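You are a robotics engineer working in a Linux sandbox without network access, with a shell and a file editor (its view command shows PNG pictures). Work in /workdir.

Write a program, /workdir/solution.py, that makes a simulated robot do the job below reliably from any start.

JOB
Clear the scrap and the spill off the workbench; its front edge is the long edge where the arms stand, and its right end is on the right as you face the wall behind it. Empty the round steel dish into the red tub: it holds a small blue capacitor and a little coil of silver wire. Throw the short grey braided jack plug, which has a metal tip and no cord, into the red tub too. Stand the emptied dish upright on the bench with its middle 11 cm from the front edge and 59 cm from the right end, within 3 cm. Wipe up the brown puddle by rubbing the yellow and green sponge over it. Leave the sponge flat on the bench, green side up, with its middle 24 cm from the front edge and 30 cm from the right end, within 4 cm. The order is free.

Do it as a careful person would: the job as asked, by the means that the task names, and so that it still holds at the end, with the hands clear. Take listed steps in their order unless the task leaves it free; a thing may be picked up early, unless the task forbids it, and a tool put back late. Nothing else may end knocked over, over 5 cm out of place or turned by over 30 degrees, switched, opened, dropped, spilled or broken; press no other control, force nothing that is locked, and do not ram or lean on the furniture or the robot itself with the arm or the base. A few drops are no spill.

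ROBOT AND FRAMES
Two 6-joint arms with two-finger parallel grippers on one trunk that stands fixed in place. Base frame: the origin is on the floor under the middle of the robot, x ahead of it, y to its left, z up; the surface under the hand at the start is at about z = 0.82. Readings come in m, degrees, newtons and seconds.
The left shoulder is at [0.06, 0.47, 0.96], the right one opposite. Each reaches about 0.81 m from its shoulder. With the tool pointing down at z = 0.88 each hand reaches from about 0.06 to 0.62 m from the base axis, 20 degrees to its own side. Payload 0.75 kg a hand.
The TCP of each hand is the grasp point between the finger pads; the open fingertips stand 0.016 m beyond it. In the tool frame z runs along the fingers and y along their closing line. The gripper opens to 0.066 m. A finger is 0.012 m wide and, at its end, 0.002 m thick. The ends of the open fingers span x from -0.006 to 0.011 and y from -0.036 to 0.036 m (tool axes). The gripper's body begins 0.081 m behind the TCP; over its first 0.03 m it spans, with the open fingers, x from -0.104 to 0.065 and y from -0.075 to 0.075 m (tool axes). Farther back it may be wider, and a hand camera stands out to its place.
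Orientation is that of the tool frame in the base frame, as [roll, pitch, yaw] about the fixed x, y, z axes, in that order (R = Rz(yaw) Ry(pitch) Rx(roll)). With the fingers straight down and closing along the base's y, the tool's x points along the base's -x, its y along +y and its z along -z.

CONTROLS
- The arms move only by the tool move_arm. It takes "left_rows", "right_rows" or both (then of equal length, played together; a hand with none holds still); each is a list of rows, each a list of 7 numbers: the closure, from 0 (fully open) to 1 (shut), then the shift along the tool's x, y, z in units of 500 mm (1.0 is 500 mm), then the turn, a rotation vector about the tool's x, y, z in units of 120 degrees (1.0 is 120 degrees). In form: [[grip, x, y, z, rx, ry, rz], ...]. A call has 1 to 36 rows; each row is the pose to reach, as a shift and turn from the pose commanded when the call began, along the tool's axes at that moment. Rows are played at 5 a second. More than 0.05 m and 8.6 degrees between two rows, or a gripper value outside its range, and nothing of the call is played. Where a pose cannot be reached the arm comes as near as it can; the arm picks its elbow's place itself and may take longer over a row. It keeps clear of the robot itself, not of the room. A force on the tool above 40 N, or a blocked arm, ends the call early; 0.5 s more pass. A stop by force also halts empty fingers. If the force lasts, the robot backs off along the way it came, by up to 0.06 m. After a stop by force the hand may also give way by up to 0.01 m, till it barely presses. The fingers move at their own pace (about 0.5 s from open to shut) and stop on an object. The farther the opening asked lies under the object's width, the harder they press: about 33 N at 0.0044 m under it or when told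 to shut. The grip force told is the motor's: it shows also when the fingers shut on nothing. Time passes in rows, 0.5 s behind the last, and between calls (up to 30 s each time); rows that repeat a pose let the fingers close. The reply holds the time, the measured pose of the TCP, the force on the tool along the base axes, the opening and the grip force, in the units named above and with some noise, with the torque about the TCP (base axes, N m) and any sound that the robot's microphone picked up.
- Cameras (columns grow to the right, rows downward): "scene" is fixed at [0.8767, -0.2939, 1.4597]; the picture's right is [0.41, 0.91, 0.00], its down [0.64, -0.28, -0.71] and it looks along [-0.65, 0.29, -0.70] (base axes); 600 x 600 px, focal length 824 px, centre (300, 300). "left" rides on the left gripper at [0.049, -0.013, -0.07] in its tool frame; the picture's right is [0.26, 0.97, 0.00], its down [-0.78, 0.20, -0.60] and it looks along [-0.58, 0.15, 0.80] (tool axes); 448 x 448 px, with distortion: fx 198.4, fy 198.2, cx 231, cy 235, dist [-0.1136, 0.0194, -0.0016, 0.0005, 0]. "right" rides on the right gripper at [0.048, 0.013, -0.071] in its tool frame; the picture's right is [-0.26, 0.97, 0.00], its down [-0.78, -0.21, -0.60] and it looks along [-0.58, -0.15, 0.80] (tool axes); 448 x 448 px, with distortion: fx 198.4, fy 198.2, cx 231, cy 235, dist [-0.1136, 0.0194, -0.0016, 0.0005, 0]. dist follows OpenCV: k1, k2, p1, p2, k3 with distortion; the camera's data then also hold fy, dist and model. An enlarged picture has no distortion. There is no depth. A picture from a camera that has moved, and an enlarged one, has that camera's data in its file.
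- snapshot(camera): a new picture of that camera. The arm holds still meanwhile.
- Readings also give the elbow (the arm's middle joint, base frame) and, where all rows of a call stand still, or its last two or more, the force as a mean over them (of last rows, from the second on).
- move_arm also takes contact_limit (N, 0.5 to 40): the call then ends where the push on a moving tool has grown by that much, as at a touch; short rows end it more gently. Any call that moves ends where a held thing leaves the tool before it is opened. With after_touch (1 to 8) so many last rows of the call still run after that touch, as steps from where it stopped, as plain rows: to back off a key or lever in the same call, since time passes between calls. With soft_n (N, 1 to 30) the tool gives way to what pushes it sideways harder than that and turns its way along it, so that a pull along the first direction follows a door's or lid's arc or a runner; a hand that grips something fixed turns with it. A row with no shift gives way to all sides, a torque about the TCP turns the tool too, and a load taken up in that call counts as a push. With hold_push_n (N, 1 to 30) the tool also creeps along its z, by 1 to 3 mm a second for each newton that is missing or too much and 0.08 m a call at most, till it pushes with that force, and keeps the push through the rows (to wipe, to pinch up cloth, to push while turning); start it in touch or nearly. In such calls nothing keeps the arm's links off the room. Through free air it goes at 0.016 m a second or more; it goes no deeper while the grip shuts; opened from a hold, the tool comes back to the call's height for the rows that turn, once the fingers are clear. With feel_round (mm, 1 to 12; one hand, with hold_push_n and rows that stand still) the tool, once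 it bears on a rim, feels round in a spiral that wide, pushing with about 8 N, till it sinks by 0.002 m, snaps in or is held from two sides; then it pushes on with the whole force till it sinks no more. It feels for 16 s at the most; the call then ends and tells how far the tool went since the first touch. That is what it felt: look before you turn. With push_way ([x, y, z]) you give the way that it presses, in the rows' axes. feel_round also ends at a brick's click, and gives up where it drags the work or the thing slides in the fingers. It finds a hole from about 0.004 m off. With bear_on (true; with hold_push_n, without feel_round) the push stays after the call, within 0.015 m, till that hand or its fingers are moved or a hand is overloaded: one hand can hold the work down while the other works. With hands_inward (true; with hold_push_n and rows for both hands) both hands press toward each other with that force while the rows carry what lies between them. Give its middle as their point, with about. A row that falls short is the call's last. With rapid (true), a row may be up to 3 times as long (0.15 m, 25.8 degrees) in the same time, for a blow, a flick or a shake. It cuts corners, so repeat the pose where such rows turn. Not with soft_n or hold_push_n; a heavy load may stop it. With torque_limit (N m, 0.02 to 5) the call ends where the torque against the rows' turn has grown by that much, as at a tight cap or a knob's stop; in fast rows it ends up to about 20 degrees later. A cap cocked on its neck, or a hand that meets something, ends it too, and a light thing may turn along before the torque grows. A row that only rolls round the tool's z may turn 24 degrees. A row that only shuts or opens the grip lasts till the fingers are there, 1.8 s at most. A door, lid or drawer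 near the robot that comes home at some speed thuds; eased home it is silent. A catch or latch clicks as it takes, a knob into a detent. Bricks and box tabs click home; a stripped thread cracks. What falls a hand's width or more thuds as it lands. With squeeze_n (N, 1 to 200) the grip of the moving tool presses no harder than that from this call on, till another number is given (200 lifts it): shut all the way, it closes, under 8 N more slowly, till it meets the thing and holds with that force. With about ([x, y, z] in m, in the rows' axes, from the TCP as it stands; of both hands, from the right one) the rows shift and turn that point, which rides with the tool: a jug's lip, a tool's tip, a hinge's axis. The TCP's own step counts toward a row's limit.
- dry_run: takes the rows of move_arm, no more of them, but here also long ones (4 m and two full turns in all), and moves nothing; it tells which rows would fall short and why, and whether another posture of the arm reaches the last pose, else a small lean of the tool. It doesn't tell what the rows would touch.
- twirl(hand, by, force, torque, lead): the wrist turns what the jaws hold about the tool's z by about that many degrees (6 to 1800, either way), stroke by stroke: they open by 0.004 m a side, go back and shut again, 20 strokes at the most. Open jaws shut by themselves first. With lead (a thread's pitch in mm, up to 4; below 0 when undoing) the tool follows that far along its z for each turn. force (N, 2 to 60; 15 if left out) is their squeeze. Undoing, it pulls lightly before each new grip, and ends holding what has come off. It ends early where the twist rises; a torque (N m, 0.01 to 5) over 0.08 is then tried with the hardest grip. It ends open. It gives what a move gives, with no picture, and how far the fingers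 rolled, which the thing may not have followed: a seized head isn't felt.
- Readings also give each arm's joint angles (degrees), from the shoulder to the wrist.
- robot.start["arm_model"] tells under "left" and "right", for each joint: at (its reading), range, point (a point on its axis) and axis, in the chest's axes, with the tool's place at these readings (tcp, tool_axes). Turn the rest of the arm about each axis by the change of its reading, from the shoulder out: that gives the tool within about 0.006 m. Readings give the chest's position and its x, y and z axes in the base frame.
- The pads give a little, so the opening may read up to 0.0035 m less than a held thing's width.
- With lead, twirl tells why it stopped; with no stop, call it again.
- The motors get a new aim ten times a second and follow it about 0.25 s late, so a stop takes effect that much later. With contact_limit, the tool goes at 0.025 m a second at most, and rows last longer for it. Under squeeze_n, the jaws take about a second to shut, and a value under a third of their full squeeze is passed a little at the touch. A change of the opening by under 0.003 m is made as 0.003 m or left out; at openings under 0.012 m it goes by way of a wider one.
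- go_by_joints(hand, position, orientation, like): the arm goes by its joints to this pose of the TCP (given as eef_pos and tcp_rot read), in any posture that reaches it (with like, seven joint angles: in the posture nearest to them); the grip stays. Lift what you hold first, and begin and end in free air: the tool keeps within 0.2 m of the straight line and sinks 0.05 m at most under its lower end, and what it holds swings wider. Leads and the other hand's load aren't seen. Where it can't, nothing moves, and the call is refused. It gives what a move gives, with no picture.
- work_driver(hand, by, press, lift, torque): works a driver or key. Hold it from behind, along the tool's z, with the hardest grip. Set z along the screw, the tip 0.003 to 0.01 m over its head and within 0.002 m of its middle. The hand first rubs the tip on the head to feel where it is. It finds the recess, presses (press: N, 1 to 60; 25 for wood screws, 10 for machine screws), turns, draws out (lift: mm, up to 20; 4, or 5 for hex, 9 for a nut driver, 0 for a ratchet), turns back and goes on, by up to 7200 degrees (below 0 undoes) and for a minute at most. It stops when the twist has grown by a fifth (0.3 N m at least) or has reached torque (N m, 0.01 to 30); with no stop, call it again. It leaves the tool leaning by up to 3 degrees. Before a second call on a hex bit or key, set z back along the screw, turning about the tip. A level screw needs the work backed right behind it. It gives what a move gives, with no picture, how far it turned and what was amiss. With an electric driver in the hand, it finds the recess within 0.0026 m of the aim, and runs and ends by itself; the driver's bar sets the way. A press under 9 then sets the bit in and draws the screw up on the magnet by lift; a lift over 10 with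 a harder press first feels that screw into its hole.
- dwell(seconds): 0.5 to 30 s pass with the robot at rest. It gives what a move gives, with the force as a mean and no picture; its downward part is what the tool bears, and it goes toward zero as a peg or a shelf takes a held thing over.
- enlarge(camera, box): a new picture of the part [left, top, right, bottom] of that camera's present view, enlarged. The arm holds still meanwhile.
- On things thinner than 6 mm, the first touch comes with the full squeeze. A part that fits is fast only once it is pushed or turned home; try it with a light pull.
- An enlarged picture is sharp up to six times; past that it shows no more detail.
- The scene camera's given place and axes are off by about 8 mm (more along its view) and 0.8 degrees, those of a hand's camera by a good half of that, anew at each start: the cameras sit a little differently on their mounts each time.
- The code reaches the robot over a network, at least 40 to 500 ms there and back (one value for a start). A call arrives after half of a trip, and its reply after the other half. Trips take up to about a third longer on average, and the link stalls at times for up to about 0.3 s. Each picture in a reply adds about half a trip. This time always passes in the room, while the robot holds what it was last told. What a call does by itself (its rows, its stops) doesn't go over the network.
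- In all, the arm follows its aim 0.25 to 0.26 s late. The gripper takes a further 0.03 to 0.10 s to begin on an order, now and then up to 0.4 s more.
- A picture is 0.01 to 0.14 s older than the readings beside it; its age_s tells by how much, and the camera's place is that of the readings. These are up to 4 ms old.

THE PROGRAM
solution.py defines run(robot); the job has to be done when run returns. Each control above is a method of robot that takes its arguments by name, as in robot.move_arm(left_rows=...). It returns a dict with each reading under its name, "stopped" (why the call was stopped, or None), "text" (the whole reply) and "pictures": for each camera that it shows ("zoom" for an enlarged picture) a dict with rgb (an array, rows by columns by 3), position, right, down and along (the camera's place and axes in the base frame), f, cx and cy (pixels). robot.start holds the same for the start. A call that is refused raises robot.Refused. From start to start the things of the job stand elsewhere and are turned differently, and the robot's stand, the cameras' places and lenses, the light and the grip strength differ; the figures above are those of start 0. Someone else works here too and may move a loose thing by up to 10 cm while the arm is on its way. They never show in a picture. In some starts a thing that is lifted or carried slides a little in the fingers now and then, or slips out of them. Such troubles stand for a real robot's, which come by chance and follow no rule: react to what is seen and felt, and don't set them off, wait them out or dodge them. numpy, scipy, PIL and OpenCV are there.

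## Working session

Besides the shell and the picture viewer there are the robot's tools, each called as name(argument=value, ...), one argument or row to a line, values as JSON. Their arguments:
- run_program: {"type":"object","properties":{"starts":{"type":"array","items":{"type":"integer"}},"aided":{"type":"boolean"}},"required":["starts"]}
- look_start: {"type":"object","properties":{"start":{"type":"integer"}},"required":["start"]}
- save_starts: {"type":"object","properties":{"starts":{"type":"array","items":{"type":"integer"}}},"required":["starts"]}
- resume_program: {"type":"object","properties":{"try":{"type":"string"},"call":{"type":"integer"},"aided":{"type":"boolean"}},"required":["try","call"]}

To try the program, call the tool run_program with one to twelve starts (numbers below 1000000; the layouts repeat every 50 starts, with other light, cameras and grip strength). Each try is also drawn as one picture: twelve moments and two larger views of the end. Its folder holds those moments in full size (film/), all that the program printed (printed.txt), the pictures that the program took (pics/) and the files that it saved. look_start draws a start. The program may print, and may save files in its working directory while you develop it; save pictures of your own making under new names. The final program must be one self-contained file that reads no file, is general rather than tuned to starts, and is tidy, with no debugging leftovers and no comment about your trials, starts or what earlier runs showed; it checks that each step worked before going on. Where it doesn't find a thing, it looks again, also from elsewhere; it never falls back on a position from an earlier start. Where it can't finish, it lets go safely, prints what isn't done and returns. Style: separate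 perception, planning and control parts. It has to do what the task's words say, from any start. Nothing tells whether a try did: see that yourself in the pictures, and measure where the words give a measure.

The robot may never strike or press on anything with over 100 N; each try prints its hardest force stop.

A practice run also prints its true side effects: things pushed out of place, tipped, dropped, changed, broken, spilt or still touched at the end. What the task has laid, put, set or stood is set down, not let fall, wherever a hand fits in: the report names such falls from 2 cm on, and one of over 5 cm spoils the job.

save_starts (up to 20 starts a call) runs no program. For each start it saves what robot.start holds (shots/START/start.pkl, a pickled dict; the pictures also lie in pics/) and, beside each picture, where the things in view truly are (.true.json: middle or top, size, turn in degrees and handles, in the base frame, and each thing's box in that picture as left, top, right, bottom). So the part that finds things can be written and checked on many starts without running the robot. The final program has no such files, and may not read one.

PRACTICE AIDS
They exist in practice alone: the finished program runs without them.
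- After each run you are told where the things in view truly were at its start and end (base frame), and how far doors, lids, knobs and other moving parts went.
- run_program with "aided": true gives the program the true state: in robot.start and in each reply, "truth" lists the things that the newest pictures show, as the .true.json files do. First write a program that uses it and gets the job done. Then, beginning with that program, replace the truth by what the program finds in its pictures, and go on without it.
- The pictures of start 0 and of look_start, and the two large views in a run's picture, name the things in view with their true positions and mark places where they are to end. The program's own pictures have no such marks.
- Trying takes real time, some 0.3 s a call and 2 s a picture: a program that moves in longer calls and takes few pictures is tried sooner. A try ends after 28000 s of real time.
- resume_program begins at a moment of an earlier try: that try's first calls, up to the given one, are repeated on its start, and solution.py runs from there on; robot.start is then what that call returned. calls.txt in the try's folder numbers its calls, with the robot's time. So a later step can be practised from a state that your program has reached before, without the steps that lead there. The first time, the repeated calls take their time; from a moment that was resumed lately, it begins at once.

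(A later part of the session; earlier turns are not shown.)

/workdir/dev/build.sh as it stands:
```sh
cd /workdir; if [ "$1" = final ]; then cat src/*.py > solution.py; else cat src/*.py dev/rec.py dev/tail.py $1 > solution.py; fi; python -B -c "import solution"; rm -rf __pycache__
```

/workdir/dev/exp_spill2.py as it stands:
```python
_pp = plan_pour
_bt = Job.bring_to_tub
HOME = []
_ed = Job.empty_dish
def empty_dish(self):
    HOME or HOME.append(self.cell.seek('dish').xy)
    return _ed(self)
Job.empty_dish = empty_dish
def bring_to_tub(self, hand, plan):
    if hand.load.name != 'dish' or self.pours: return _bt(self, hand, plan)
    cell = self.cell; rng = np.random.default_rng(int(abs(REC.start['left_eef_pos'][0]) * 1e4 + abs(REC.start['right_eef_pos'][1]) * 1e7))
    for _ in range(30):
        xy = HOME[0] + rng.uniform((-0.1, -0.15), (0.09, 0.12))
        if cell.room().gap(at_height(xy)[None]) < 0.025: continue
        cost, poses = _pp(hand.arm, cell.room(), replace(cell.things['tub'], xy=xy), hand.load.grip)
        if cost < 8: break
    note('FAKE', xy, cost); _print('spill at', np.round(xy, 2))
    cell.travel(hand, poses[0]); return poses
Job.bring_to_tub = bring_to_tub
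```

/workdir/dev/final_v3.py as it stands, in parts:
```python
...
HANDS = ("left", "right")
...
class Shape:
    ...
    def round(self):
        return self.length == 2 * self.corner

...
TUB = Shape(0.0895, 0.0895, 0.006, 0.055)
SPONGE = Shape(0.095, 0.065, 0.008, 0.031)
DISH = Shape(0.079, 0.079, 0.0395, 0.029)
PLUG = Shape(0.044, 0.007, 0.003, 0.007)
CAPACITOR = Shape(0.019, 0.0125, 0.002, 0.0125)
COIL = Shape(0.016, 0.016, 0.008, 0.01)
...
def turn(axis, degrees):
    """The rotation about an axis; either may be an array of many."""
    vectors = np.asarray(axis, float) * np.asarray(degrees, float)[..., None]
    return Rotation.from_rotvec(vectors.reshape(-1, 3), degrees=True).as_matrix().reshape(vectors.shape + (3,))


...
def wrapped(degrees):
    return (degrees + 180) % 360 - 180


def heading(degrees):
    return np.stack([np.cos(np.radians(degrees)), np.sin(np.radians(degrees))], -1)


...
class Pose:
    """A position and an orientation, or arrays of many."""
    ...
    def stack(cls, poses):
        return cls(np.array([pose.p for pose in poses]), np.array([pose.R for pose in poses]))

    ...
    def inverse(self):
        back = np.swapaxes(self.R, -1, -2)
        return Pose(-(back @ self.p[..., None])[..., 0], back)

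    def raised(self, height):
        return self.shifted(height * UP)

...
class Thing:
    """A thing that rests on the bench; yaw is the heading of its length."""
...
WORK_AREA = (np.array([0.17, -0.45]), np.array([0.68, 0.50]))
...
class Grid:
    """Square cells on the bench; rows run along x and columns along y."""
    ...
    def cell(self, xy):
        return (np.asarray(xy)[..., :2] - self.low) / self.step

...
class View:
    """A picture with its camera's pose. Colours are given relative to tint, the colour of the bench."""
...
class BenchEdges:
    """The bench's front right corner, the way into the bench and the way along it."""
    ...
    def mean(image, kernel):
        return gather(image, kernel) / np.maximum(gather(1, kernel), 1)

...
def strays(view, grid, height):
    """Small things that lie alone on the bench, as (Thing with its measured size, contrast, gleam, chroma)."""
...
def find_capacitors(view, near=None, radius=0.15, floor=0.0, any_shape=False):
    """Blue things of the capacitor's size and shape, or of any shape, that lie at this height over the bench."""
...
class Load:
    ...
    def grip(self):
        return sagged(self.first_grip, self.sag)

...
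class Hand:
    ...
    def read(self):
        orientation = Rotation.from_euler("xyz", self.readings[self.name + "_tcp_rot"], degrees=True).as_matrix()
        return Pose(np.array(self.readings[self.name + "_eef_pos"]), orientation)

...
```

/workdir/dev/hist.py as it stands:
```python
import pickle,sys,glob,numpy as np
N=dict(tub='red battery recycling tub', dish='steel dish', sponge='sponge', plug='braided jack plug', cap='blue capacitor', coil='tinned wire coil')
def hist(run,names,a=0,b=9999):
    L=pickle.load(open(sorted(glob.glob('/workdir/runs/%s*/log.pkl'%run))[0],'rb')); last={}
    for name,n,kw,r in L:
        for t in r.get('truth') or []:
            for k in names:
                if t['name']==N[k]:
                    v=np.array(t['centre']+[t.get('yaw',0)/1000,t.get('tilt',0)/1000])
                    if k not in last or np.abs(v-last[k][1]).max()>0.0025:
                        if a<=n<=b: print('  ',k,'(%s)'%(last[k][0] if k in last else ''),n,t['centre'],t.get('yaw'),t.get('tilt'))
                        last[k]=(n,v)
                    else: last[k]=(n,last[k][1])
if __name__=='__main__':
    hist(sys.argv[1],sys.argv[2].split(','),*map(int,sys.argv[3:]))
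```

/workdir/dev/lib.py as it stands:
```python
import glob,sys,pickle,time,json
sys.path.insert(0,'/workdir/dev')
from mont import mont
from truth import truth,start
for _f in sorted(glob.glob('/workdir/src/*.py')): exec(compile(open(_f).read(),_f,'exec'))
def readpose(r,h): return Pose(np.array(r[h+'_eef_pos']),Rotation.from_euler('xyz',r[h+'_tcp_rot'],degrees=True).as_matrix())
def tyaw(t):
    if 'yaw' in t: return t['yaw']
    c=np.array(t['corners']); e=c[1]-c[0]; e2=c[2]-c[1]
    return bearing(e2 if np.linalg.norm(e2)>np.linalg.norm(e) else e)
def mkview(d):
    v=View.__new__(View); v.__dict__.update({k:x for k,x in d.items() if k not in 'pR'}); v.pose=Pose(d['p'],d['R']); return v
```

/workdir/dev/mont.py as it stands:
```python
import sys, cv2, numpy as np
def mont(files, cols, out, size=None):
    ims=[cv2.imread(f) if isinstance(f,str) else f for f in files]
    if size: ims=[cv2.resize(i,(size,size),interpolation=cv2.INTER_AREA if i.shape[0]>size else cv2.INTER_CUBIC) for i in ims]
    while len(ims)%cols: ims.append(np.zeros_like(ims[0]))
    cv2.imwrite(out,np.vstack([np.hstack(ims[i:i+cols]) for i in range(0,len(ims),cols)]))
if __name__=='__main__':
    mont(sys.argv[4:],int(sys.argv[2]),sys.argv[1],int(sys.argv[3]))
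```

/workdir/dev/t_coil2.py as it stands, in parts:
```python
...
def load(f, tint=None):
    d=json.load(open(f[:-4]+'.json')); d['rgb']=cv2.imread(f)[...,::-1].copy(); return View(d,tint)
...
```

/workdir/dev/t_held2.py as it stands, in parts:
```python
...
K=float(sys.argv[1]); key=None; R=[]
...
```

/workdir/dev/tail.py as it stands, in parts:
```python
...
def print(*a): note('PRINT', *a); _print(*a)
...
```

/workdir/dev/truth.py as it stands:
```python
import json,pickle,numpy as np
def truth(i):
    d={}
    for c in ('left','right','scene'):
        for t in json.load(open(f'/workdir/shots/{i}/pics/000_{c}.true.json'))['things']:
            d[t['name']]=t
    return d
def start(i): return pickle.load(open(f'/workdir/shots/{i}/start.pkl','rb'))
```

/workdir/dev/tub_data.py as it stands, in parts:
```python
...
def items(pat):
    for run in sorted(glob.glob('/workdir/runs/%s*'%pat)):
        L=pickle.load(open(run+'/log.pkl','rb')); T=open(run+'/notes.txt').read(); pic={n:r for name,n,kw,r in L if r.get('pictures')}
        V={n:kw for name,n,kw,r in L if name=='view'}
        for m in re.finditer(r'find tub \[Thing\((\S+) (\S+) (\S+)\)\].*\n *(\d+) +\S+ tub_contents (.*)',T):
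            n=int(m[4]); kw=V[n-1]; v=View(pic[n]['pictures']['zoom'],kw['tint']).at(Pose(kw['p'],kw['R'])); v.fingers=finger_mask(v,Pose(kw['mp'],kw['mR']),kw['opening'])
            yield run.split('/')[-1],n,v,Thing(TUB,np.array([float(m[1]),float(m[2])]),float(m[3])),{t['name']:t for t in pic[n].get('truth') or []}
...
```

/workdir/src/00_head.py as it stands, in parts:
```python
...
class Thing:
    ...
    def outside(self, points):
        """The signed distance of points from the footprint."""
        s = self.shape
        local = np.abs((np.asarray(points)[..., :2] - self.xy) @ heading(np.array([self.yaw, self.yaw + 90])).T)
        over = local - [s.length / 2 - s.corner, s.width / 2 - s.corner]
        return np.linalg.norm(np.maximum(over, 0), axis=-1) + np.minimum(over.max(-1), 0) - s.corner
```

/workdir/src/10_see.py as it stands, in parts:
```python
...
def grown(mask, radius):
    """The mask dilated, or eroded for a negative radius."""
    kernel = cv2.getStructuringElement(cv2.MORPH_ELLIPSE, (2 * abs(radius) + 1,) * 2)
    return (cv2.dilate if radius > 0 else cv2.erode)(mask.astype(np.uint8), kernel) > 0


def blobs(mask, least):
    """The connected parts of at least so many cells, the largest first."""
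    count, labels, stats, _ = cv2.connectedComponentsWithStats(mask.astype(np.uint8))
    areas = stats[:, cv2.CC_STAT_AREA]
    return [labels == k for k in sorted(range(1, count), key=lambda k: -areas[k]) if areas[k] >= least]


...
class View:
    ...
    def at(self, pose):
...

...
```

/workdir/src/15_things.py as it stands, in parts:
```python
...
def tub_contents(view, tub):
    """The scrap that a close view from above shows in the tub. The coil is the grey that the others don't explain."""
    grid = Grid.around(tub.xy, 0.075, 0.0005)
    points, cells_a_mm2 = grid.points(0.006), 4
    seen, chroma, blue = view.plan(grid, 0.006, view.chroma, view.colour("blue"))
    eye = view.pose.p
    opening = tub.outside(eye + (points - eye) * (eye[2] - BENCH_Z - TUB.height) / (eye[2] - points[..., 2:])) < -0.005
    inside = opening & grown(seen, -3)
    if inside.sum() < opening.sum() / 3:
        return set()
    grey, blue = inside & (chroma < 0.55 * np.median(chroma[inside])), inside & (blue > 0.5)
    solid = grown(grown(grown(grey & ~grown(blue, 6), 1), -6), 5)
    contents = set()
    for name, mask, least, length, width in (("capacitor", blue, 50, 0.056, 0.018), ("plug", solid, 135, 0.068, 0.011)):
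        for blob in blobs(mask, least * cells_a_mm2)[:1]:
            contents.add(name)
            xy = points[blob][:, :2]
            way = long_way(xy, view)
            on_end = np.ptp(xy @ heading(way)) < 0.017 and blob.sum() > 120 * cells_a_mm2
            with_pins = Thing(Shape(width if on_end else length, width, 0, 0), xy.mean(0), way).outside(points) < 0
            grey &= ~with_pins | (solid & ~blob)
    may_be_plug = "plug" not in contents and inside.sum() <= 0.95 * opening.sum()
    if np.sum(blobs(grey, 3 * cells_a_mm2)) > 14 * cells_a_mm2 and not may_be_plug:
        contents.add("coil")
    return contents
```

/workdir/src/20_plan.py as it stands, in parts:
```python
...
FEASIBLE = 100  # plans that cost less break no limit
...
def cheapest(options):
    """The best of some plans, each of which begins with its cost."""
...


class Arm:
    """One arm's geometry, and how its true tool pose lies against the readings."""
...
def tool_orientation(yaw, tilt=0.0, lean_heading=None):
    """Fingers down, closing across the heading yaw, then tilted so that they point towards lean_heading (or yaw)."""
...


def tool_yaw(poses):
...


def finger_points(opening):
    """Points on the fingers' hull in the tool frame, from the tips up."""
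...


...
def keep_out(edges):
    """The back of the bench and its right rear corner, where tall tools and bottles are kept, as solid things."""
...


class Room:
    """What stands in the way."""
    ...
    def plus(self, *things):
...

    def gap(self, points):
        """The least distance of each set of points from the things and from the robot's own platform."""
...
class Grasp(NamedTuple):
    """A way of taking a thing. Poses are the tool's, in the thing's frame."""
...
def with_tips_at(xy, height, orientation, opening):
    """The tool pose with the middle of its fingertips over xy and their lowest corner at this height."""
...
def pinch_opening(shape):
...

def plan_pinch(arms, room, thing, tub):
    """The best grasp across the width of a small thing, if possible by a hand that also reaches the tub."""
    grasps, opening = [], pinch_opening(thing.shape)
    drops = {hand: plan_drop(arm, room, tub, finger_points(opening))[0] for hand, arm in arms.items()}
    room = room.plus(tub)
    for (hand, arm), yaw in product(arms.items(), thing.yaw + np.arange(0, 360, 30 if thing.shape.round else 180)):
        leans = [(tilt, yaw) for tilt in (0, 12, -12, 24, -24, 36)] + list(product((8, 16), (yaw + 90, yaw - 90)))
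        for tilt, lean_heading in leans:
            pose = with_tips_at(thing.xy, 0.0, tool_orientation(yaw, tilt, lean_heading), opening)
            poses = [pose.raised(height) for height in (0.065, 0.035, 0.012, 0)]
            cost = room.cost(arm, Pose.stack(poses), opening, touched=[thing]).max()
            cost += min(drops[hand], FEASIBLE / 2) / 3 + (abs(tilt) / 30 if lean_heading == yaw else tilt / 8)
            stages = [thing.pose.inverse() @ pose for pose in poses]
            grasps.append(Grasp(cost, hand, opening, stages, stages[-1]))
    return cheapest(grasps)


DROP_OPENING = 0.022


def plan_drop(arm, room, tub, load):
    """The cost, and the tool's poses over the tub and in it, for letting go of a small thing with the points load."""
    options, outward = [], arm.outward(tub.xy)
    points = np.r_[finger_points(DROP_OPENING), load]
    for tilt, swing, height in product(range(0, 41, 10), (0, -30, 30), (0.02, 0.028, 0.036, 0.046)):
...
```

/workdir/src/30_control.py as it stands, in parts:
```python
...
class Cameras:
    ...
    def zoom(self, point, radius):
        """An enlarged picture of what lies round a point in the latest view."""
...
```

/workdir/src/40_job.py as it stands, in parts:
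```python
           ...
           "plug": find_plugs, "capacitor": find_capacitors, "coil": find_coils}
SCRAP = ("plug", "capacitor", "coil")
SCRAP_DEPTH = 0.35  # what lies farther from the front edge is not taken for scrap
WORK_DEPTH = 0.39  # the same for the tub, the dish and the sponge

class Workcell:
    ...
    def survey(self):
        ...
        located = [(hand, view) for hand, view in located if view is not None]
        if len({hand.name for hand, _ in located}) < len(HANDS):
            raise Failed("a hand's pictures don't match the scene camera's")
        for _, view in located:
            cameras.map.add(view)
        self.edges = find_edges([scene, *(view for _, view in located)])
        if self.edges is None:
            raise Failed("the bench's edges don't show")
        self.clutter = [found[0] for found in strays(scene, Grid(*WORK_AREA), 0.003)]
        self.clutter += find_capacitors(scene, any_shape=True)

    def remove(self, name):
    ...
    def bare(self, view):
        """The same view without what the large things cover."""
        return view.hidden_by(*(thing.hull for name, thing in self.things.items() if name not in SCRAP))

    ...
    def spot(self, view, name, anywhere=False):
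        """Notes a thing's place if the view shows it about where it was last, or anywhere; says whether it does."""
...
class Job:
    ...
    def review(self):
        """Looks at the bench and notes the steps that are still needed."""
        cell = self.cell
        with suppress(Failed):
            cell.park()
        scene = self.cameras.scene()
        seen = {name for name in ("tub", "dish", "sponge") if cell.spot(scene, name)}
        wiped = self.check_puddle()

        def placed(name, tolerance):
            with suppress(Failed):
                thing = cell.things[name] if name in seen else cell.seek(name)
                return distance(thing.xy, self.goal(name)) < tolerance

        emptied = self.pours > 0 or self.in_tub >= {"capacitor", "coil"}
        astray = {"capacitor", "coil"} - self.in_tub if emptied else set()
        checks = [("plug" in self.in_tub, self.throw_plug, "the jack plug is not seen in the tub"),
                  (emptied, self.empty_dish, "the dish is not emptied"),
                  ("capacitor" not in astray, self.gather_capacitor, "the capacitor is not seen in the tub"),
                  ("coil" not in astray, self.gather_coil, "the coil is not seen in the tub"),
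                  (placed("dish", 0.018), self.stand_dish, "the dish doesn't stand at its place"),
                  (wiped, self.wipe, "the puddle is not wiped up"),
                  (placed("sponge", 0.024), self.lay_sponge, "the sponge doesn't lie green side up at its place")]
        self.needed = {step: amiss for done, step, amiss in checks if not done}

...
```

```bash
cd /workdir/dev; grep -v "route\|plan_view\|plan_drop\|find tub\|tub_cont\|find dish\|find sponge" ../runs/050_start700/notes.txt | awk '$1>=175 && $1<=192' | cut -c1-175 | head -24;  echo; grep "STEP\|PRINT\|tub_cont\|plan_pinch\|grip " ../runs/050_start715/notes.txt | awk '$1>=152' | cut -c1-120 | uniq -f2| head -50
python -B - <<'E'
import pickle,cv2,numpy as np
from mont import mont
from hist import N
ims=[]
for s,lo,hi in ((700,181,190),(715,222,238),(715,600,612)):
    L=pickle.load(open('/workdir/runs/050_start%d/log.pkl'%s,'rb'))
    for name,n,kw,r in L:
        if lo<=n<=hi and r.get('pictures'):
            for k,p in r['pictures'].items():
                if k!='scene':
                    im=cv2.resize(p['rgb'][...,::-1].copy(),(300,300),interpolation=cv2.INTER_AREA); cv2.putText(im,'%d %d %s'%(s,n,k),(4,16),0,0.5,(0,255,255),1); ims.append(im)
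mont(ims[:15],5,'m1.png')
E
```

```text
175 380.6 find coil [Thing(0.5454 -0.1100 0.0)] true [[0.54, -0.109, 0.823], -12, 0]
176 380.6 find coil [Thing(0.5470 -0.1097 0.0)] true [[0.54, -0.109, 0.823], -12, 0]
178 380.6 find coil [Thing(0.5454 -0.1100 0.0)] true [[0.54, -0.109, 0.823], -12, 0]
179 380.6 find coil [Thing(0.5470 -0.1096 0.0)] true [[0.54, -0.109, 0.823], -12, 0]
179 380.6 plan_pinch right 1.487 Pose([-0.0056 -0.0033  0.0161] yaw 30.0 tilt 24.0)
181 392.2     moved right Pose([ 0.5413 -0.1129  0.9011] yaw 30.0 tilt 24.0) err [0.2 1.3 4.5] [ 0.4 -0.6  0.1] F [3.7, 3.1, 6.8] w 0.035
182 392.2   look right 72 Pose([ 0.541  -0.1132  0.9075] yaw 30.0 tilt 25.1) [ 2.  -3.3 -1. ] [ 0.9  0.1 -0.8]
182 392.2 find coil [Thing(0.5424 -0.1126 0.0)] true [[0.54, -0.109, 0.823], -12, 0]
183 396.1     moved right Pose([ 0.5368 -0.1158  0.8711] yaw 30.0 tilt 24.0) err [ 0.8  0.4 -1. ] [-0.3  0.1  0.1] F [4.9, 2.4, 5.8] w 0.035
184 396.1   look right 71 Pose([ 0.5376 -0.1155  0.8699] yaw 30.1 tilt 23.8) [ 2.1 -3.4 -1.2] [ 0.8  0.1 -0.9]
184 396.1 find coil [Thing(0.5420 -0.1126 0.0)] true [[0.54, -0.109, 0.823], -12, 0]
185 398.9     moved right Pose([ 0.5364 -0.1159  0.8481] yaw 30.0 tilt 24.0) err [ 0.2 -0.1 -0.4] [-0.1  0.1  0. ] F [3.2, 2.8, 5.6] w 0.035
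186 400.8     moved right Pose([ 0.5364 -0.1159  0.8361] yaw 30.0 tilt 24.0) err [-0.2  0.6  0.9] [0.  0.2 0.1] F [3.9, 3.2, 5.8] w 0.035
187 400.8   look right 62 Pose([ 0.5363 -0.1155  0.8371] yaw 30.1 tilt 23.9) [ 2.2 -3.6 -1.1] [ 0.8  0.1 -1. ]
188 403.4 grip right [0] 0 21.9
188 403.4 PRINT gather_coil: the fingers missed the coil
189 405.7 grip right [0.02] 0.0199 0
190 408.4     moved right Pose([ 0.536  -0.1141  0.916 ] yaw 30.1 tilt 24.4) err [-1.9 -1.3 -4.3] [-0.2  0.6 -0.2] F [-1.5, -1.7, -8.9] w 0.0199
192 416.5     moved right Pose([ 0.2774 -0.412   1.1   ] yaw 15.0 tilt 0.0) err [-1.1  0.8 -0.5] [-0.1 -0.5  0.3] F [1.6, 1.4, -8] w 0.0661

152 367.3 #### STEP gather_coil
158 381.4 tub_contents {'capacitor'}
225 545.8 plan_pinch right 0.6483 Pose([0.    0.    0.015] yaw 0.0 tilt 0.0)
232 565.1 PRINT gather_coil: the coil is out of sight
233 569.9 grip right [0.0545] 0.0545 0
238 579.2 #### STEP gather_coil
244 594.6 tub_contents {'capacitor'}
334 830.7 plan_pinch right 0.6493 Pose([0.    0.    0.015] yaw 0.0 tilt 0.0)
341 849.9 PRINT gather_coil: the coil is out of sight
342 854.5 grip right [0.0545] 0.0545 0
347 864.1 #### STEP gather_coil
353 877.5 tub_contents {'capacitor'}
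393 973.9 plan_pinch right 0.6465 Pose([0.    0.    0.015] yaw 0.0 tilt 0.0)
400 993.8 PRINT gather_coil: the coil is out of sight
401 998.5 grip right [0.0545] 0.0545 0.1
406 1008.2 #### STEP wipe
418 1037.2 grip right [0.042] 0.0418 5.2
419 1039.9 PRINT wipe: the sponge is not in the fingers
420 1041.9 grip right [0.0632] 0.0632 0.1
425 1050.3 #### STEP wipe
436 1077.5 grip right [0.042] 0.0429 5.7
453 1133.6 grip right [0.066] 0.0661 0.1
456 1143.6 grip right [0.042] 0.042 0
461 1151.8 #### STEP gather_coil
467 1167.5 tub_contents {'capacitor'}
479 1188.8 plan_pinch left 0.5146 Pose([0.    0.    0.015] yaw 0.0 tilt 0.0)
490 1217.4 grip left [0] 0.0171 24.2
498 1239.9 grip left [0.0271] 0.027 0
505 1257.5 tub_contents {'capacitor'}
514 1278.1 #### STEP gather_coil
520 1292.5 tub_contents {'capacitor'}
571 1440.3 PRINT gather_coil: the dish is not where it was seen
572 1444.0 grip left [0.042] 0.0418 0
577 1452.8 #### STEP stand_dish
587 1476.2 grip left [0] 0.0046 24.2
593 1489.6 grip left [0.0212] 0.0212 0.1
599 1502.6 #### STEP gather_coil
605 1518.0 tub_contents {'capacitor'}
662 1676.0 grip left [0] 0.0052 23.4
686 1747.1 grip left [0.0218] 0.0217 0.1
693 1765.5 tub_contents {'capacitor'}
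702 1785.7 PRINT Not done: the coil is not seen in the tub.
```

View /workdir/dev/m1.png

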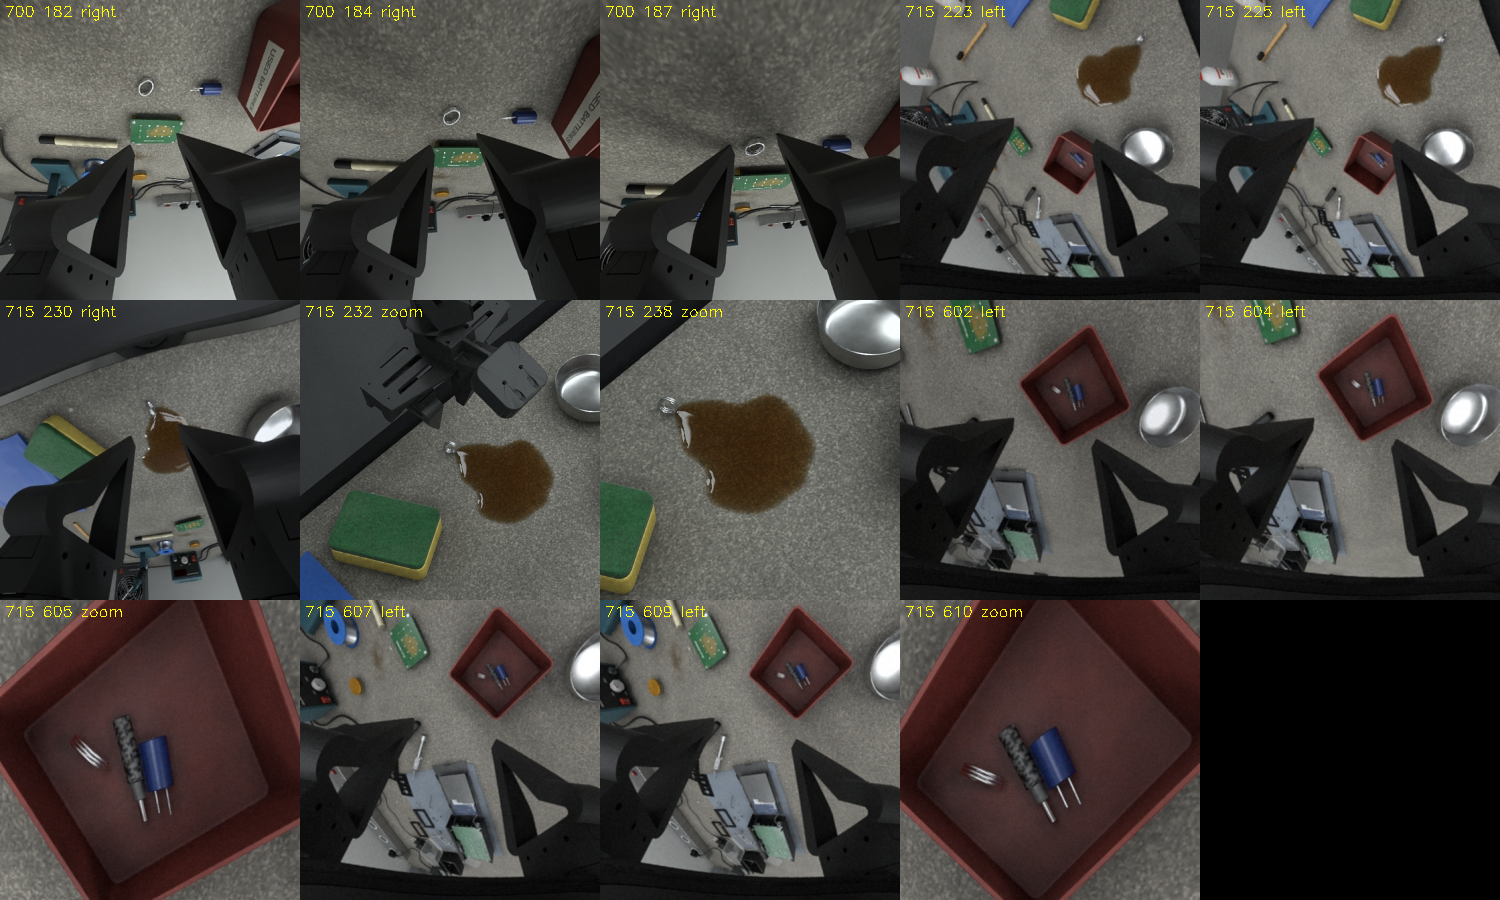

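```bash
cd /workdir/dev
cat t_tub3.py; cat tub_data2.py; sed -n 1,30p t_plan.py
```

```text
from lib import *
def variant(text,name):
    src=text[text.index('def tub_contents'):]; src=src[:src.index('    return contents\n')]+"    return contents,(grey,solid,blue,inside),np.sum(blobs(grey,12))/4\n"
    exec(src.replace('def tub_contents','def '+name).replace('return set()','return set(),None,0'),globals())
variant(open('final_v1.py').read(),'old'); variant(open('/workdir/src/15_things.py').read(),'new')
def mk(rgb,tint,fi,p,R,fo,ce):
    v=View(dict(rgb=rgb,right=[1,0,0],down=[0,1,0],along=[0,0,1],position=[0,0,0],f=1,cx=0,cy=0),tint).at(Pose(p,R)); v.focal,v.centre,v.fingers=fo,ce,fi; return v
ims=[]; N=0
for r,n,rgb,tint,fi,p,R,fo,ce,xy,yaw,tr in pickle.load(open('tub.pkl','rb'))+pickle.load(open('tub2.pkl','rb')):
    v=mk(rgb,tint,fi,p,R,fo,ce); t=Thing(TUB,xy,yaw); a,b=old(v,t),new(v,t); N+=1
    true={k for k,nm in (('coil','tinned wire coil'),('capacitor','blue capacitor'),('plug','braided jack plug')) if nm in tr and t.outside(np.array(tr[nm]['centre']))<0.005}
    if a[0]!=b[0] or (tr and true!=b[0]): print(r,n,'old',sorted(a[0]),a[2],'new',sorted(b[0]),b[2],'true',sorted(true) if tr else '?')
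    if b[2]>a[2]+3:
        g,s,bl,i=b[1]; im=np.dstack([bl*255,(g&~a[1][0])*255,g*255]).astype(np.uint8)|(i*40+s*80).astype(np.uint8)[...,None]
        ims.append(cv2.resize(im,(240,240)))
print(N,len(ims)); mont(ims[:42],7,'m1.png')
from lib import *
def pic(f):
    d=json.load(open(f.replace('.png','.json'))); d['rgb']=cv2.imread(f)[...,::-1].copy(); return d
D=[]
for run in sorted(r for p in sys.argv[1:] for r in glob.glob('/workdir/runs/%s*'%p)):
    fs=sorted(glob.glob(run+'/pics/*.png')); tints={h:View(pic(next(f for f in fs[3:] if h in f))).tint for h in HANDS}
    for a,b in zip(fs,fs[1:]):
        h=a[:-4].split('_')[-1]
        if h in HANDS and b.endswith('zoom.png'):
            v=View(pic(a),tints[h]); z=View(pic(b),tints[h]); c=z.on_plane(np.array([224,224]))[0][:2]
            t=next(iter(find_tubs(v,c,0.06)),None)
            if t: D.append((run.split('/')[-1],int(b.split('/')[-1][:3]),z.rgb,z.tint,z.fingers,z.pose.p,z.pose.R,z.focal,z.centre,t.xy,t.yaw,{}))
old=pickle.load(open('tub.pkl','rb')); print(len(old),len(D)); pickle.dump(D,open('tub2.pkl','wb'))
from lib import *
np.set_printoptions(precision=0,suppress=True)
s=start(0); arms={h:Arm(s['arm_model'][h],np.array(s['chest position']),readpose(s,h).inverse()@View(s['pictures'][h]).pose) for h in HANDS}
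tl=lambda R: np.degrees(np.arccos(np.clip(-R[2,2],-1,1)))
move=sys.argv[1]; rng=np.random.default_rng(int(sys.argv[2]))
for i in map(int,sys.argv[3:]) if sys.argv[3:] else range(30):
    T=truth(i); mk=lambda n,sh: Thing(sh,np.array(T[n]['centre'][:2]),tyaw(T[n]))
    W=dict(tub=mk('red battery recycling tub',TUB),dish=mk('steel dish',DISH),sp=mk('sponge',SPONGE),plug=mk('braided jack plug',PLUG)); cap=mk('blue capacitor',CAPACITOR)
    off=W['dish'].xy-[0.48,-0.13]; t0=time.time(); goal=off+[0.35,0.05]; sg=off+[0.48,-0.24]
    E=BenchEdges(off+[0.24,-0.54],np.array([1.,0]),np.array([0,1.])); K=Room(keep_out(E)); d=np.zeros(2)
    while move in W:
        d=heading(rng.uniform(0,360))*rng.uniform(0.06,0.1); t=replace(W[move],xy=W[move].xy+d); P=t.hull
        if Room([v for k,v in W.items() if k!=move]).gap(P)>0.005 and min(x.min() for x in E.measure(P[:,:2]))>0.01 and (move!='tub' or t.outside(goal)>0.04):
            W[move]=t; cap=replace(cap,xy=cap.xy+d*(move=='dish')); break
    tub,dish,sp,plug=W.values()
    pg=plan_pinch(arms,K.plus(sp,dish),plug,tub); pd=plan_drop(arms[pg.hand],K.plus(sp,dish),tub,pg.stages[-1].inverse()@PLUG.hull)
    pl=clear_place(K.plus(sp,tub),DISH,goal,0.012)
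    g=plan_dish_grasp(arms,K.plus(sp),dish,cap,pl,tub)
    g2=''
    if g.cost>=FEASIBLE: g2='relay %.1f %.1f'%(plan_dish_grasp(arms,K.plus(sp,tub),dish,cap,pl).cost,plan_dish_grasp(arms,K.plus(sp),Thing(DISH,pl),None,pl,tub).cost)
    c=off+[0.36,-0.087]; G=Grid.around(c,0.05,0.002).points().reshape(-1,3)[:,:2]; spill=G[np.linalg.norm(G-c,axis=1)<0.049]
    room=K.plus(tub,Thing(DISH,pl))
    gs=plan_straddle(arms,room,sp,[c+0.04*heading(np.arange(0,360,90)),sg[None]]); grip=gs.grip
    w=plan_wipe(arms[gs.hand],room,spill,grip); r=plan_sponge_rest(arms[gs.hand],room,sg,grip)
    v=plan_view(arms,room.plus(sp),tub.xy,0.2)
    print(i,off*100,d*100,'plug %s %.1f t%d drop %.1f'%(pg.hand[0],pg.cost,tl(pg.stages[-1].R),pd[0]),'| dish %s %.1f t%d'%(g.hand[0],g.cost,tl(g.stages[-1].R)),g2,(pl-goal)*1e3,'| sp %s %.1f t%d wipe %.1f rest %.1f'%(gs.hand[0],gs.cost,tl(grip.R),w[0],r[0]),'| view %s %.1f'%(v[1][0],v[0]),'%.0fs'%(time.time()-t0),flush=True)
```

```bash
cd /workdir; python - <<'E'
def sub(f,a,b):
    s=open(f).read(); assert s.count(a)==1,(f,a,s.count(a)); open(f,'w').write(s.replace(a,b))
s=open('src/20_plan.py').read()
a=s.index('def plan_pinch'); b=s.index('DROP_OPENING = ')
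sub('src/20_plan.py',s[a:b],'''def plan_pinch(arms, room, thing, tub):
    """The best grasp across the width of a small thing, if possible by a hand that also reaches the tub.

    The jaws may stand a little askew, since they turn the thing as they close.
    """
    grasps, opening = [], pinch_opening(thing.shape)
    drops = {hand: plan_drop(arm, room, tub, finger_points(opening))[0] for hand, arm in arms.items()}
    room = room.plus(tub)
    swings = product(range(0, 360, 30), (0,)) if thing.shape.round else product((0, 180), (0, 15, -15, 30, -30))
    for (swing, askew), tilt, roll in product(swings, (0, 12, -12, 24, -24, 36), (0, 8, -8, 16, -16)):
        yaw = thing.yaw + swing + askew
        orientation = turn(np.r_[heading(yaw), 0], roll) @ tool_orientation(yaw, tilt)
        ahead = 0.007 * np.sin(np.radians(tilt)) * heading(yaw)  # a tilted pad is lowest at its rear corner
        pose = with_tips_at(thing.xy + ahead, 0.0, orientation, opening)
        poses = [pose.raised(height) for height in (0.065, 0.035, 0.012, 0)]
        stages = [thing.pose.inverse() @ pose for pose in poses]
        for hand, arm in arms.items():
            cost = room.cost(arm, Pose.stack(poses), opening, touched=[thing]).max()
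            cost += min(drops[hand], FEASIBLE / 2) / 3 + abs(tilt) / 30 + abs(roll) / 8 + abs(askew) / 12
            grasps.append(Grasp(cost, hand, opening, stages, stages[-1]))
    return cheapest(grasps)


''')
sub('src/40_job.py','''        self.clutter = [found[0] for found in strays(scene, Grid(*WORK_AREA), 0.003)]
        self.clutter += find_capacitors(scene, any_shape=True)
''','''        self.note_clutter(scene)

    def note_clutter(self, scene):
        """Notes the small things that lie about, but not the glints and shadows round the large things of the job."""
        large = Room([self.things[name] for name in LARGE if self.spot(scene, name)])
        scene = self.bare(scene)
        found = [stray[0] for stray in strays(scene, Grid(*WORK_AREA), 0.003)] + find_capacitors(scene, any_shape=True)
        self.clutter = [thing for thing in found if large.gap(thing.pose.p[None]) > 0.02]
''')
sub('src/40_job.py','''SCRAP = ("plug", "capacitor", "coil")
''','''LARGE = ("tub", "dish", "sponge")
SCRAP = ("plug", "capacitor", "coil")
''')
sub('src/40_job.py','''WORK_DEPTH = 0.39  # the same for the tub, the dish and the sponge''','''WORK_DEPTH = 0.39  # the same for the large things''')
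sub('src/40_job.py','''self.things.items() if name not in SCRAP))''','''self.things.items() if name in LARGE))''')
sub('src/40_job.py','''for name in ("tub", "dish", "sponge") if cell.spot(scene, name)}''','''for name in LARGE if cell.spot(scene, name)}''')
E
cd dev; cat > t_pinch.py <<'E'
from lib import *
import multiprocessing as mp
t=open('final_v3.py').read(); exec(t[t.index('def plan_pinch'):t.index('DROP_OPENING = ')].replace('def plan_pinch','def old_pinch'))
s=start(0); arms={h:Arm(s['arm_model'][h],np.array(s['chest position']),readpose(s,h).inverse()@View(s['pictures'][h]).pose) for h in HANDS}
tl=lambda R: np.degrees(np.arccos(np.clip(-R[2,2],-1,1)))
def one(i):
    rng=np.random.default_rng(i); T=truth(i%50); mk=lambda n,sh: Thing(sh,np.array(T[n]['centre'][:2]),tyaw(T[n]))
    tub,dish,sp,plug=mk('red battery recycling tub',TUB),mk('steel dish',DISH),mk('sponge',SPONGE),mk('braided jack plug',PLUG)
    off=dish.xy-[0.48,-0.13]; E=BenchEdges(off+[0.24,-0.54],np.array([1.,0]),np.array([0,1.])); K=Room(keep_out(E))
    if i<50: th,room=plug,K.plus(sp,dish)
    else:
        room=K.plus(sp,Thing(DISH,off+[0.35,0.05]))
        while True:
            th=Thing(CAPACITOR if i<200 else COIL,dish.xy+rng.uniform((-0.15,-0.16),(0.1,0.2)),rng.uniform(0,180))
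            if room.plus(tub).gap(th.pose.p[None])>0.009: break
    a=old_pinch(arms,room,th,tub); t0=time.time(); b=plan_pinch(arms,room,th,tub)
    return i,th.xy.round(2),room.plus(tub).gap(th.pose.p[None]),a.cost,b.cost,tl(a.grip.R),tl(b.grip.R),wrapped(2*tool_yaw(b.grip))/2,time.time()-t0
with mp.Pool(4) as p: R=p.map(one,range(260))
for lo,hi in ((0,50),(50,200),(200,260)):
    r=R[lo:hi]; print(lo,'old ok',np.mean([x[3]<100 for x in r]),'new ok',np.mean([x[4]<100 for x in r]),'t',np.mean([x[-1] for x in r]))
for x in R:
    if x[4]>=100 or (x[0]<50 and abs(x[3]-x[4])>0.2): print(x[0],x[1],*np.round(x[2:-1],3))
E
nproc; python -B t_pinch.py
```

```text
2
0 old ok 1.0 new ok 1.0 t 3.659455351829529
50 old ok 0.7866666666666666 new ok 0.9333333333333333 t 3.7478687810897826
200 old ok 0.95 new ok 0.9833333333333333 t 3.5065401196479797
74 [ 0.6 -0. ] 0.106 407.574 307.618 0.0 38.952 0.0
110 [ 0.61 -0.06] 0.097 407.997 326.708 12.0 38.952 30.0
111 [ 0.37 -0.23] 0.01 102.928 102.928 0.0 0.0 0.0
124 [0.58 0.09] 0.034 104.532 104.765 24.0 24.0 0.0
143 [0.48 0.11] 0.013 103.161 103.204 12.0 12.0 0.0
155 [0.36 0.11] 0.017 102.621 102.621 0.0 0.0 0.0
157 [0.4  0.07] 0.015 102.456 102.456 0.0 0.0 0.0
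170 [0.53 0.06] 0.022 104.98 104.844 24.0 24.0 0.0
174 [0.61 0.11] 0.039 205.388 105.517 24.0 24.0 0.0
199 [ 0.5  -0.07] 0.013 103.249 103.332 12.0 12.0 0.0
251 [0.47 0.08] 0.01 102.798 102.798 0.0 0.0 60.0
```

```bash
cd /workdir/dev; cat tub_data.py | head -30; cat > t_tub4.py <<'E'
from lib import *
text=open('/workdir/src/15_things.py').read()
def variant(name,*subs):
    src=text[text.index('def tub_contents'):]
    for a,b in subs: assert a in src; src=src.replace(a,b)
    exec(src.replace('def tub_contents','def '+name),globals()); return globals()[name]
V={'cur':variant('v0'),'b3':variant('v1',('grown(blue, 6)','grown(blue, 3)')),'b2':variant('v2',('grown(blue, 6)','grown(blue, 2)')),'b1':variant('v3',('grown(blue, 6)','grown(blue, 1)'))}
def mk(rgb,tint,fi,p,R,fo,ce):
    v=View(dict(rgb=rgb,right=[1,0,0],down=[0,1,0],along=[0,0,1],position=[0,0,0],f=1,cx=0,cy=0),tint).at(Pose(p,R)); v.focal,v.centre,v.fingers=fo,ce,fi; return v
N=0
for r,n,rgb,tint,fi,p,R,fo,ce,xy,yaw,tr in [x for f in ('tub.pkl','tub2.pkl','tub3.pkl') for x in pickle.load(open(f,'rb'))]:
    v=mk(rgb,tint,fi,p,R,fo,ce); t=Thing(TUB,xy,yaw); o={k:f(v,t) for k,f in V.items()}; N+=1
    true={k for k,nm in (('coil','tinned wire coil'),('capacitor','blue capacitor'),('plug','braided jack plug')) if nm in tr and t.outside(np.array(tr[nm]['centre']))<0.005}
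    ab=lambda s:''.join(sorted(x[1] for x in s))
    if len({ab(x) for x in o.values()})>1 or (tr and true!=o['cur']): print(r,n,{k:ab(x) for k,x in o.items()},'true',ab(true) if tr else '?')
print(N)
E
```

```text
from lib import *
import re
def items(pat):
    for run in sorted(glob.glob('/workdir/runs/%s*'%pat)):
        L=pickle.load(open(run+'/log.pkl','rb')); T=open(run+'/notes.txt').read(); pic={n:r for name,n,kw,r in L if r.get('pictures')}
        V={n:kw for name,n,kw,r in L if name=='view'}
        for m in re.finditer(r'find tub \[Thing\((\S+) (\S+) (\S+)\)\].*\n *(\d+) +\S+ tub_contents (.*)',T):
            n=int(m[4]); kw=V[n-1]; v=View(pic[n]['pictures']['zoom'],kw['tint']).at(Pose(kw['p'],kw['R'])); v.fingers=finger_mask(v,Pose(kw['mp'],kw['mR']),kw['opening'])
            yield run.split('/')[-1],n,v,Thing(TUB,np.array([float(m[1]),float(m[2])]),float(m[3])),{t['name']:t for t in pic[n].get('truth') or []}
if __name__=='__main__':
    D=[(r,n,v.rgb,v.tint,v.fingers,v.pose.p,v.pose.R,v.focal,v.centre,t.xy,t.yaw,tr) for p in sys.argv[1:] for r,n,v,t,tr in items(p)]
    pickle.dump(D,open('tub.pkl','wb')); print(len(D))
    ims=[]
    for d in D:
        im=cv2.resize((255*(d[2][...,::-1]/255.)**0.7).astype(np.uint8),(300,300),interpolation=cv2.INTER_AREA); im[cv2.resize(d[4].astype(np.uint8),(300,300))>0,1]+=40; cv2.putText(im,'%s %d'%d[:2],(4,14),0,0.5,(0,255,255),1); ims.append(im)
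    mont(ims[:12],4,'m1.png')
```

```bash
cd /workdir/dev; cp tub2.pkl tub2_old.pkl; python -B - <<'E'
from tub_data import *
D=[(r,n,v.rgb,v.tint,v.fingers,v.pose.p,v.pose.R,v.focal,v.centre,t.xy,t.yaw,tr) for p in ('045','050','03') for r,n,v,t,tr in (items(p) if p!='03' else [])]
pickle.dump(D,open('tub3.pkl','wb')); print(len(D))
E
python -B tub_data2.py 033 034 036 040 041 042 043; python -B t_tub4.py
```

```text
173
237 175
017_start62 111 {'cur': 'ao', 'b3': 'alo', 'b2': 'alo', 'b1': 'alo'} true alo
014_start22 172 {'cur': 'alo', 'b3': 'alo', 'b2': 'alo', 'b1': 'alo'} true al
014_start22 182 {'cur': 'al', 'b3': 'alo', 'b2': 'alo', 'b1': 'alo'} true al
014_start7 152 {'cur': 'a', 'b3': 'al', 'b2': 'al', 'b1': 'al'} true al
014_start7 162 {'cur': 'a', 'b3': 'al', 'b2': 'al', 'b1': 'al'} true al
014_start7 167 {'cur': 'a', 'b3': 'al', 'b2': 'al', 'b1': 'al'} true al
034_start42 116 {'cur': 'ao', 'b3': 'alo', 'b2': 'alo', 'b1': 'alo'} true ?
043_start1334 115 {'cur': 'ao', 'b3': 'alo', 'b2': 'alo', 'b1': 'alo'} true ?
050_start715 148 {'cur': 'a', 'b3': 'al', 'b2': 'al', 'b1': 'al'} true al
050_start715 158 {'cur': 'a', 'b3': 'al', 'b2': 'al', 'b1': 'al'} true al
050_start715 163 {'cur': 'a', 'b3': 'al', 'b2': 'al', 'b1': 'al'} true al
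050_start715 244 {'cur': 'a', 'b3': 'al', 'b2': 'al', 'b1': 'al'} true al
050_start715 249 {'cur': 'a', 'b3': 'al', 'b2': 'al', 'b1': 'al'} true al
050_start715 353 {'cur': 'a', 'b3': 'al', 'b2': 'al', 'b1': 'al'} true al
050_start715 358 {'cur': 'a', 'b3': 'al', 'b2': 'al', 'b1': 'al'} true al
050_start715 467 {'cur': 'a', 'b3': 'al', 'b2': 'al', 'b1': 'al'} true al
050_start715 472 {'cur': 'a', 'b3': 'al', 'b2': 'al', 'b1': 'al'} true al
050_start715 505 {'cur': 'a', 'b3': 'alo', 'b2': 'alo', 'b1': 'alo'} true alo
050_start715 510 {'cur': 'a', 'b3': 'alo', 'b2': 'alo', 'b1': 'alo'} true alo
050_start715 520 {'cur': 'a', 'b3': 'alo', 'b2': 'alo', 'b1': 'alo'} true alo
050_start715 525 {'cur': 'a', 'b3': 'alo', 'b2': 'alo', 'b1': 'alo'} true alo
050_start715 605 {'cur': 'a', 'b3': 'alo', 'b2': 'alo', 'b1': 'alo'} true alo
050_start715 610 {'cur': 'a', 'b3': 'alo', 'b2': 'alo', 'b1': 'alo'} true alo
050_start715 693 {'cur': 'a', 'b3': 'alo', 'b2': 'alo', 'b1': 'alo'} true alo
050_start715 698 {'cur': 'a', 'b3': 'alo', 'b2': 'alo', 'b1': 'alo'} true alo
585
```

```bash
cd /workdir; sed -i 's/grown(blue, 6)/grown(blue, 3)/' src/15_things.py; cd dev; python -B - <<'E'
from lib import *
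text=open('/workdir/src/15_things.py').read(); src=text[text.index('def tub_contents'):].replace("    return contents\n","    return contents,(grey,solid,blue,inside),np.sum(blobs(grey,12))/4\n").replace('return set()','return set(),None,0'); exec(src)
def mk(rgb,tint,fi,p,R,fo,ce):
    v=View(dict(rgb=rgb,right=[1,0,0],down=[0,1,0],along=[0,0,1],position=[0,0,0],f=1,cx=0,cy=0),tint).at(Pose(p,R)); v.focal,v.centre,v.fingers=fo,ce,fi; return v
ims=[]; A={0:[],1:[]}
for r,n,rgb,tint,fi,p,R,fo,ce,xy,yaw,tr in [x for f in ('tub.pkl','tub3.pkl') for x in pickle.load(open(f,'rb'))]:
    t=Thing(TUB,xy,yaw); c,m,a=tub_contents(mk(rgb,tint,fi,p,R,fo,ce),t)
    k='tinned wire coil' in tr and t.outside(np.array(tr['tinned wire coil']['centre']))<0.005
    A[int(k)].append(a)
    if r=='014_start22' and n in (172,182):
        print(n,a,tr.get('tinned wire coil',{}).get('centre')); g,s,bl,i=m
        ims+=[cv2.resize(rgb[...,::-1],(360,360)),cv2.resize(np.dstack([bl*255,g*0,g*255]).astype(np.uint8)|(i*40+s*80).astype(np.uint8)[...,None],(360,360))]
print('no coil',sorted(A[0])[-12:],'coil',sorted(A[1])[:14]); mont(ims,4,'m1.png')
E
```

```text
172 40.25 [0.423, -0.151, 0.823]
182 29.0 [0.423, -0.151, 0.823]
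no coil [np.float64(0.0), np.float64(0.0), np.float64(0.0), np.float64(3.5), np.float64(4.0), np.float64(4.75), np.float64(4.75), np.float64(6.75), np.float64(6.75), np.float64(8.0), np.float64(29.0), np.float64(40.25)] coil [np.float64(16.75), np.float64(27.5), np.float64(32.5), np.float64(36.25), np.float64(37.25), np.float64(40.25), np.float64(44.0), np.float64(45.0), np.float64(45.25), np.float64(46.5), np.float64(48.25), np.float64(50.75), np.float64(50.75), np.float64(53.0)]
```

View /workdir/dev/m1.png

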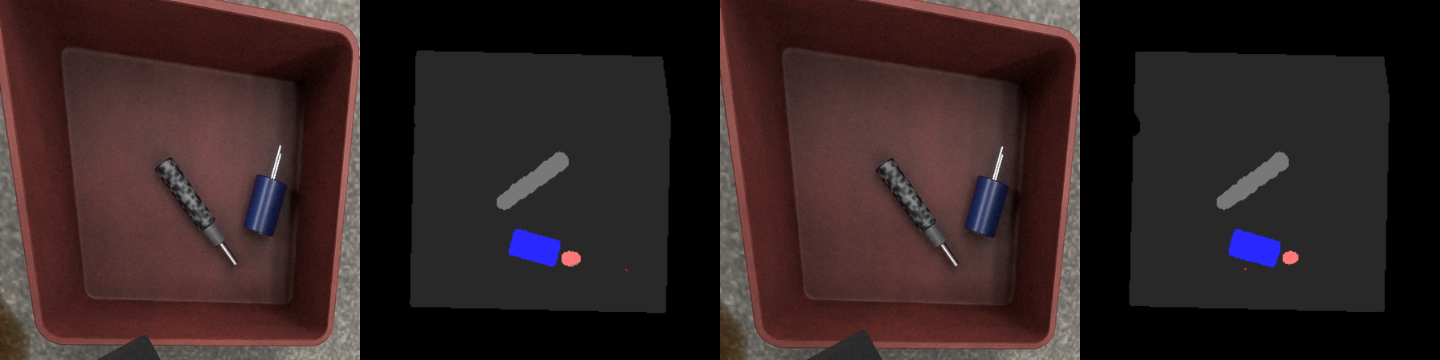

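```bash
cd /workdir; python - <<'E'
def sub(f,a,b):
    s=open(f).read(); assert s.count(a)==1,(f,a,s.count(a)); open(f,'w').write(s.replace(a,b))
sub('src/15_things.py','''    solid = grown(grown(grown(grey & ~grown(blue, 3), 1), -6), 5)
''','''    solid = np.zeros(grid.shape, bool)
    for blob in blobs(grown(grown(grown(grey & ~grown(blue, 3), 1), -6), 5), 50 * cells_a_mm2):
        solid |= blob
''')
E
cd dev; python - <<'E'
s=open('t_tub4.py').read()
a=s.index("V={"); b=s.index("\n",a)
s=s[:a]+"new=variant('v0'); text=open('final_v3.py').read(); text=text[:text.index('    return contents\\n')+20]; V={'old':variant('v1'),'cur':new}"+s[b:]
open('t_tub4.py','w').write(s)
E
python -B t_tub4.py | grep -v 050_start715
```

```text
017_start62 111 {'old': 'ao', 'cur': 'alo'} true alo
014_start22 172 {'old': 'alo', 'cur': 'al'} true al
014_start7 152 {'old': 'a', 'cur': 'al'} true al
014_start7 162 {'old': 'a', 'cur': 'al'} true al
014_start7 167 {'old': 'a', 'cur': 'al'} true al
034_start40 248 {'old': 'alo', 'cur': 'al'} true ?
034_start42 116 {'old': 'ao', 'cur': 'alo'} true ?
043_start1334 115 {'old': 'ao', 'cur': 'alo'} true ?
585
```

```bash
cd /workdir/dev; python -B - <<'E'
import glob,cv2
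from mont import mont
fs=[f for f in sorted(glob.glob('/workdir/runs/034_start40/pics/*zoom.png')) if 105<int(f.split('/')[-1][:3])<135 or 240<int(f.split('/')[-1][:3])<260][:4]
ims=[]
for f in fs:
    im=cv2.resize(cv2.imread(f),(360,360)); cv2.putText(im,f.split('/')[-1],(4,16),0,0.5,(0,255,255),1); ims.append(im)
im=cv2.resize(cv2.imread('/workdir/runs/034_start40/pics/248_zoom.png'),(360,360)); ims[-1]=im
mont(ims,4,'m1.png')
E
```

```text
(no output)
```

View /workdir/dev/m1.png

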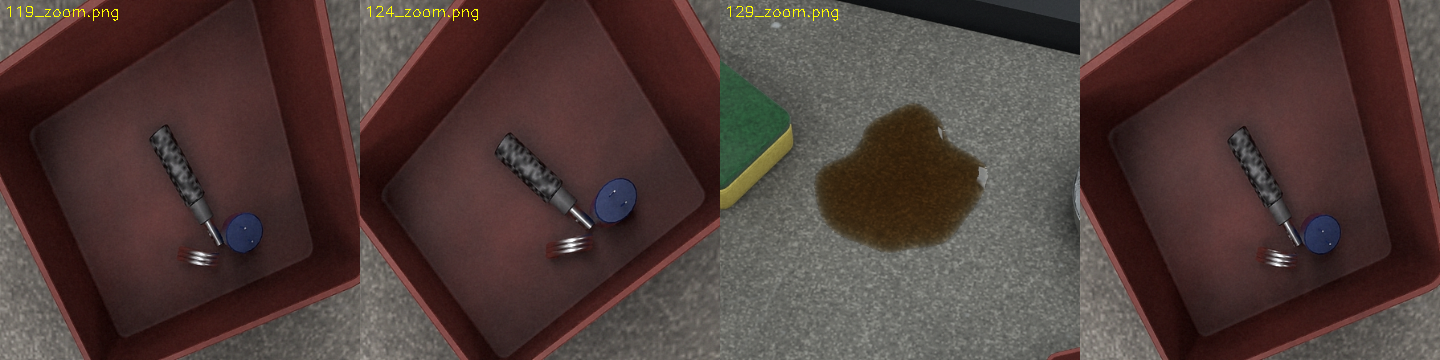

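```bash
cd /workdir; sh dev/build.sh dev/exp_spill2.py; awk 'length>120' src/*.py
```

```text
(no output)
```

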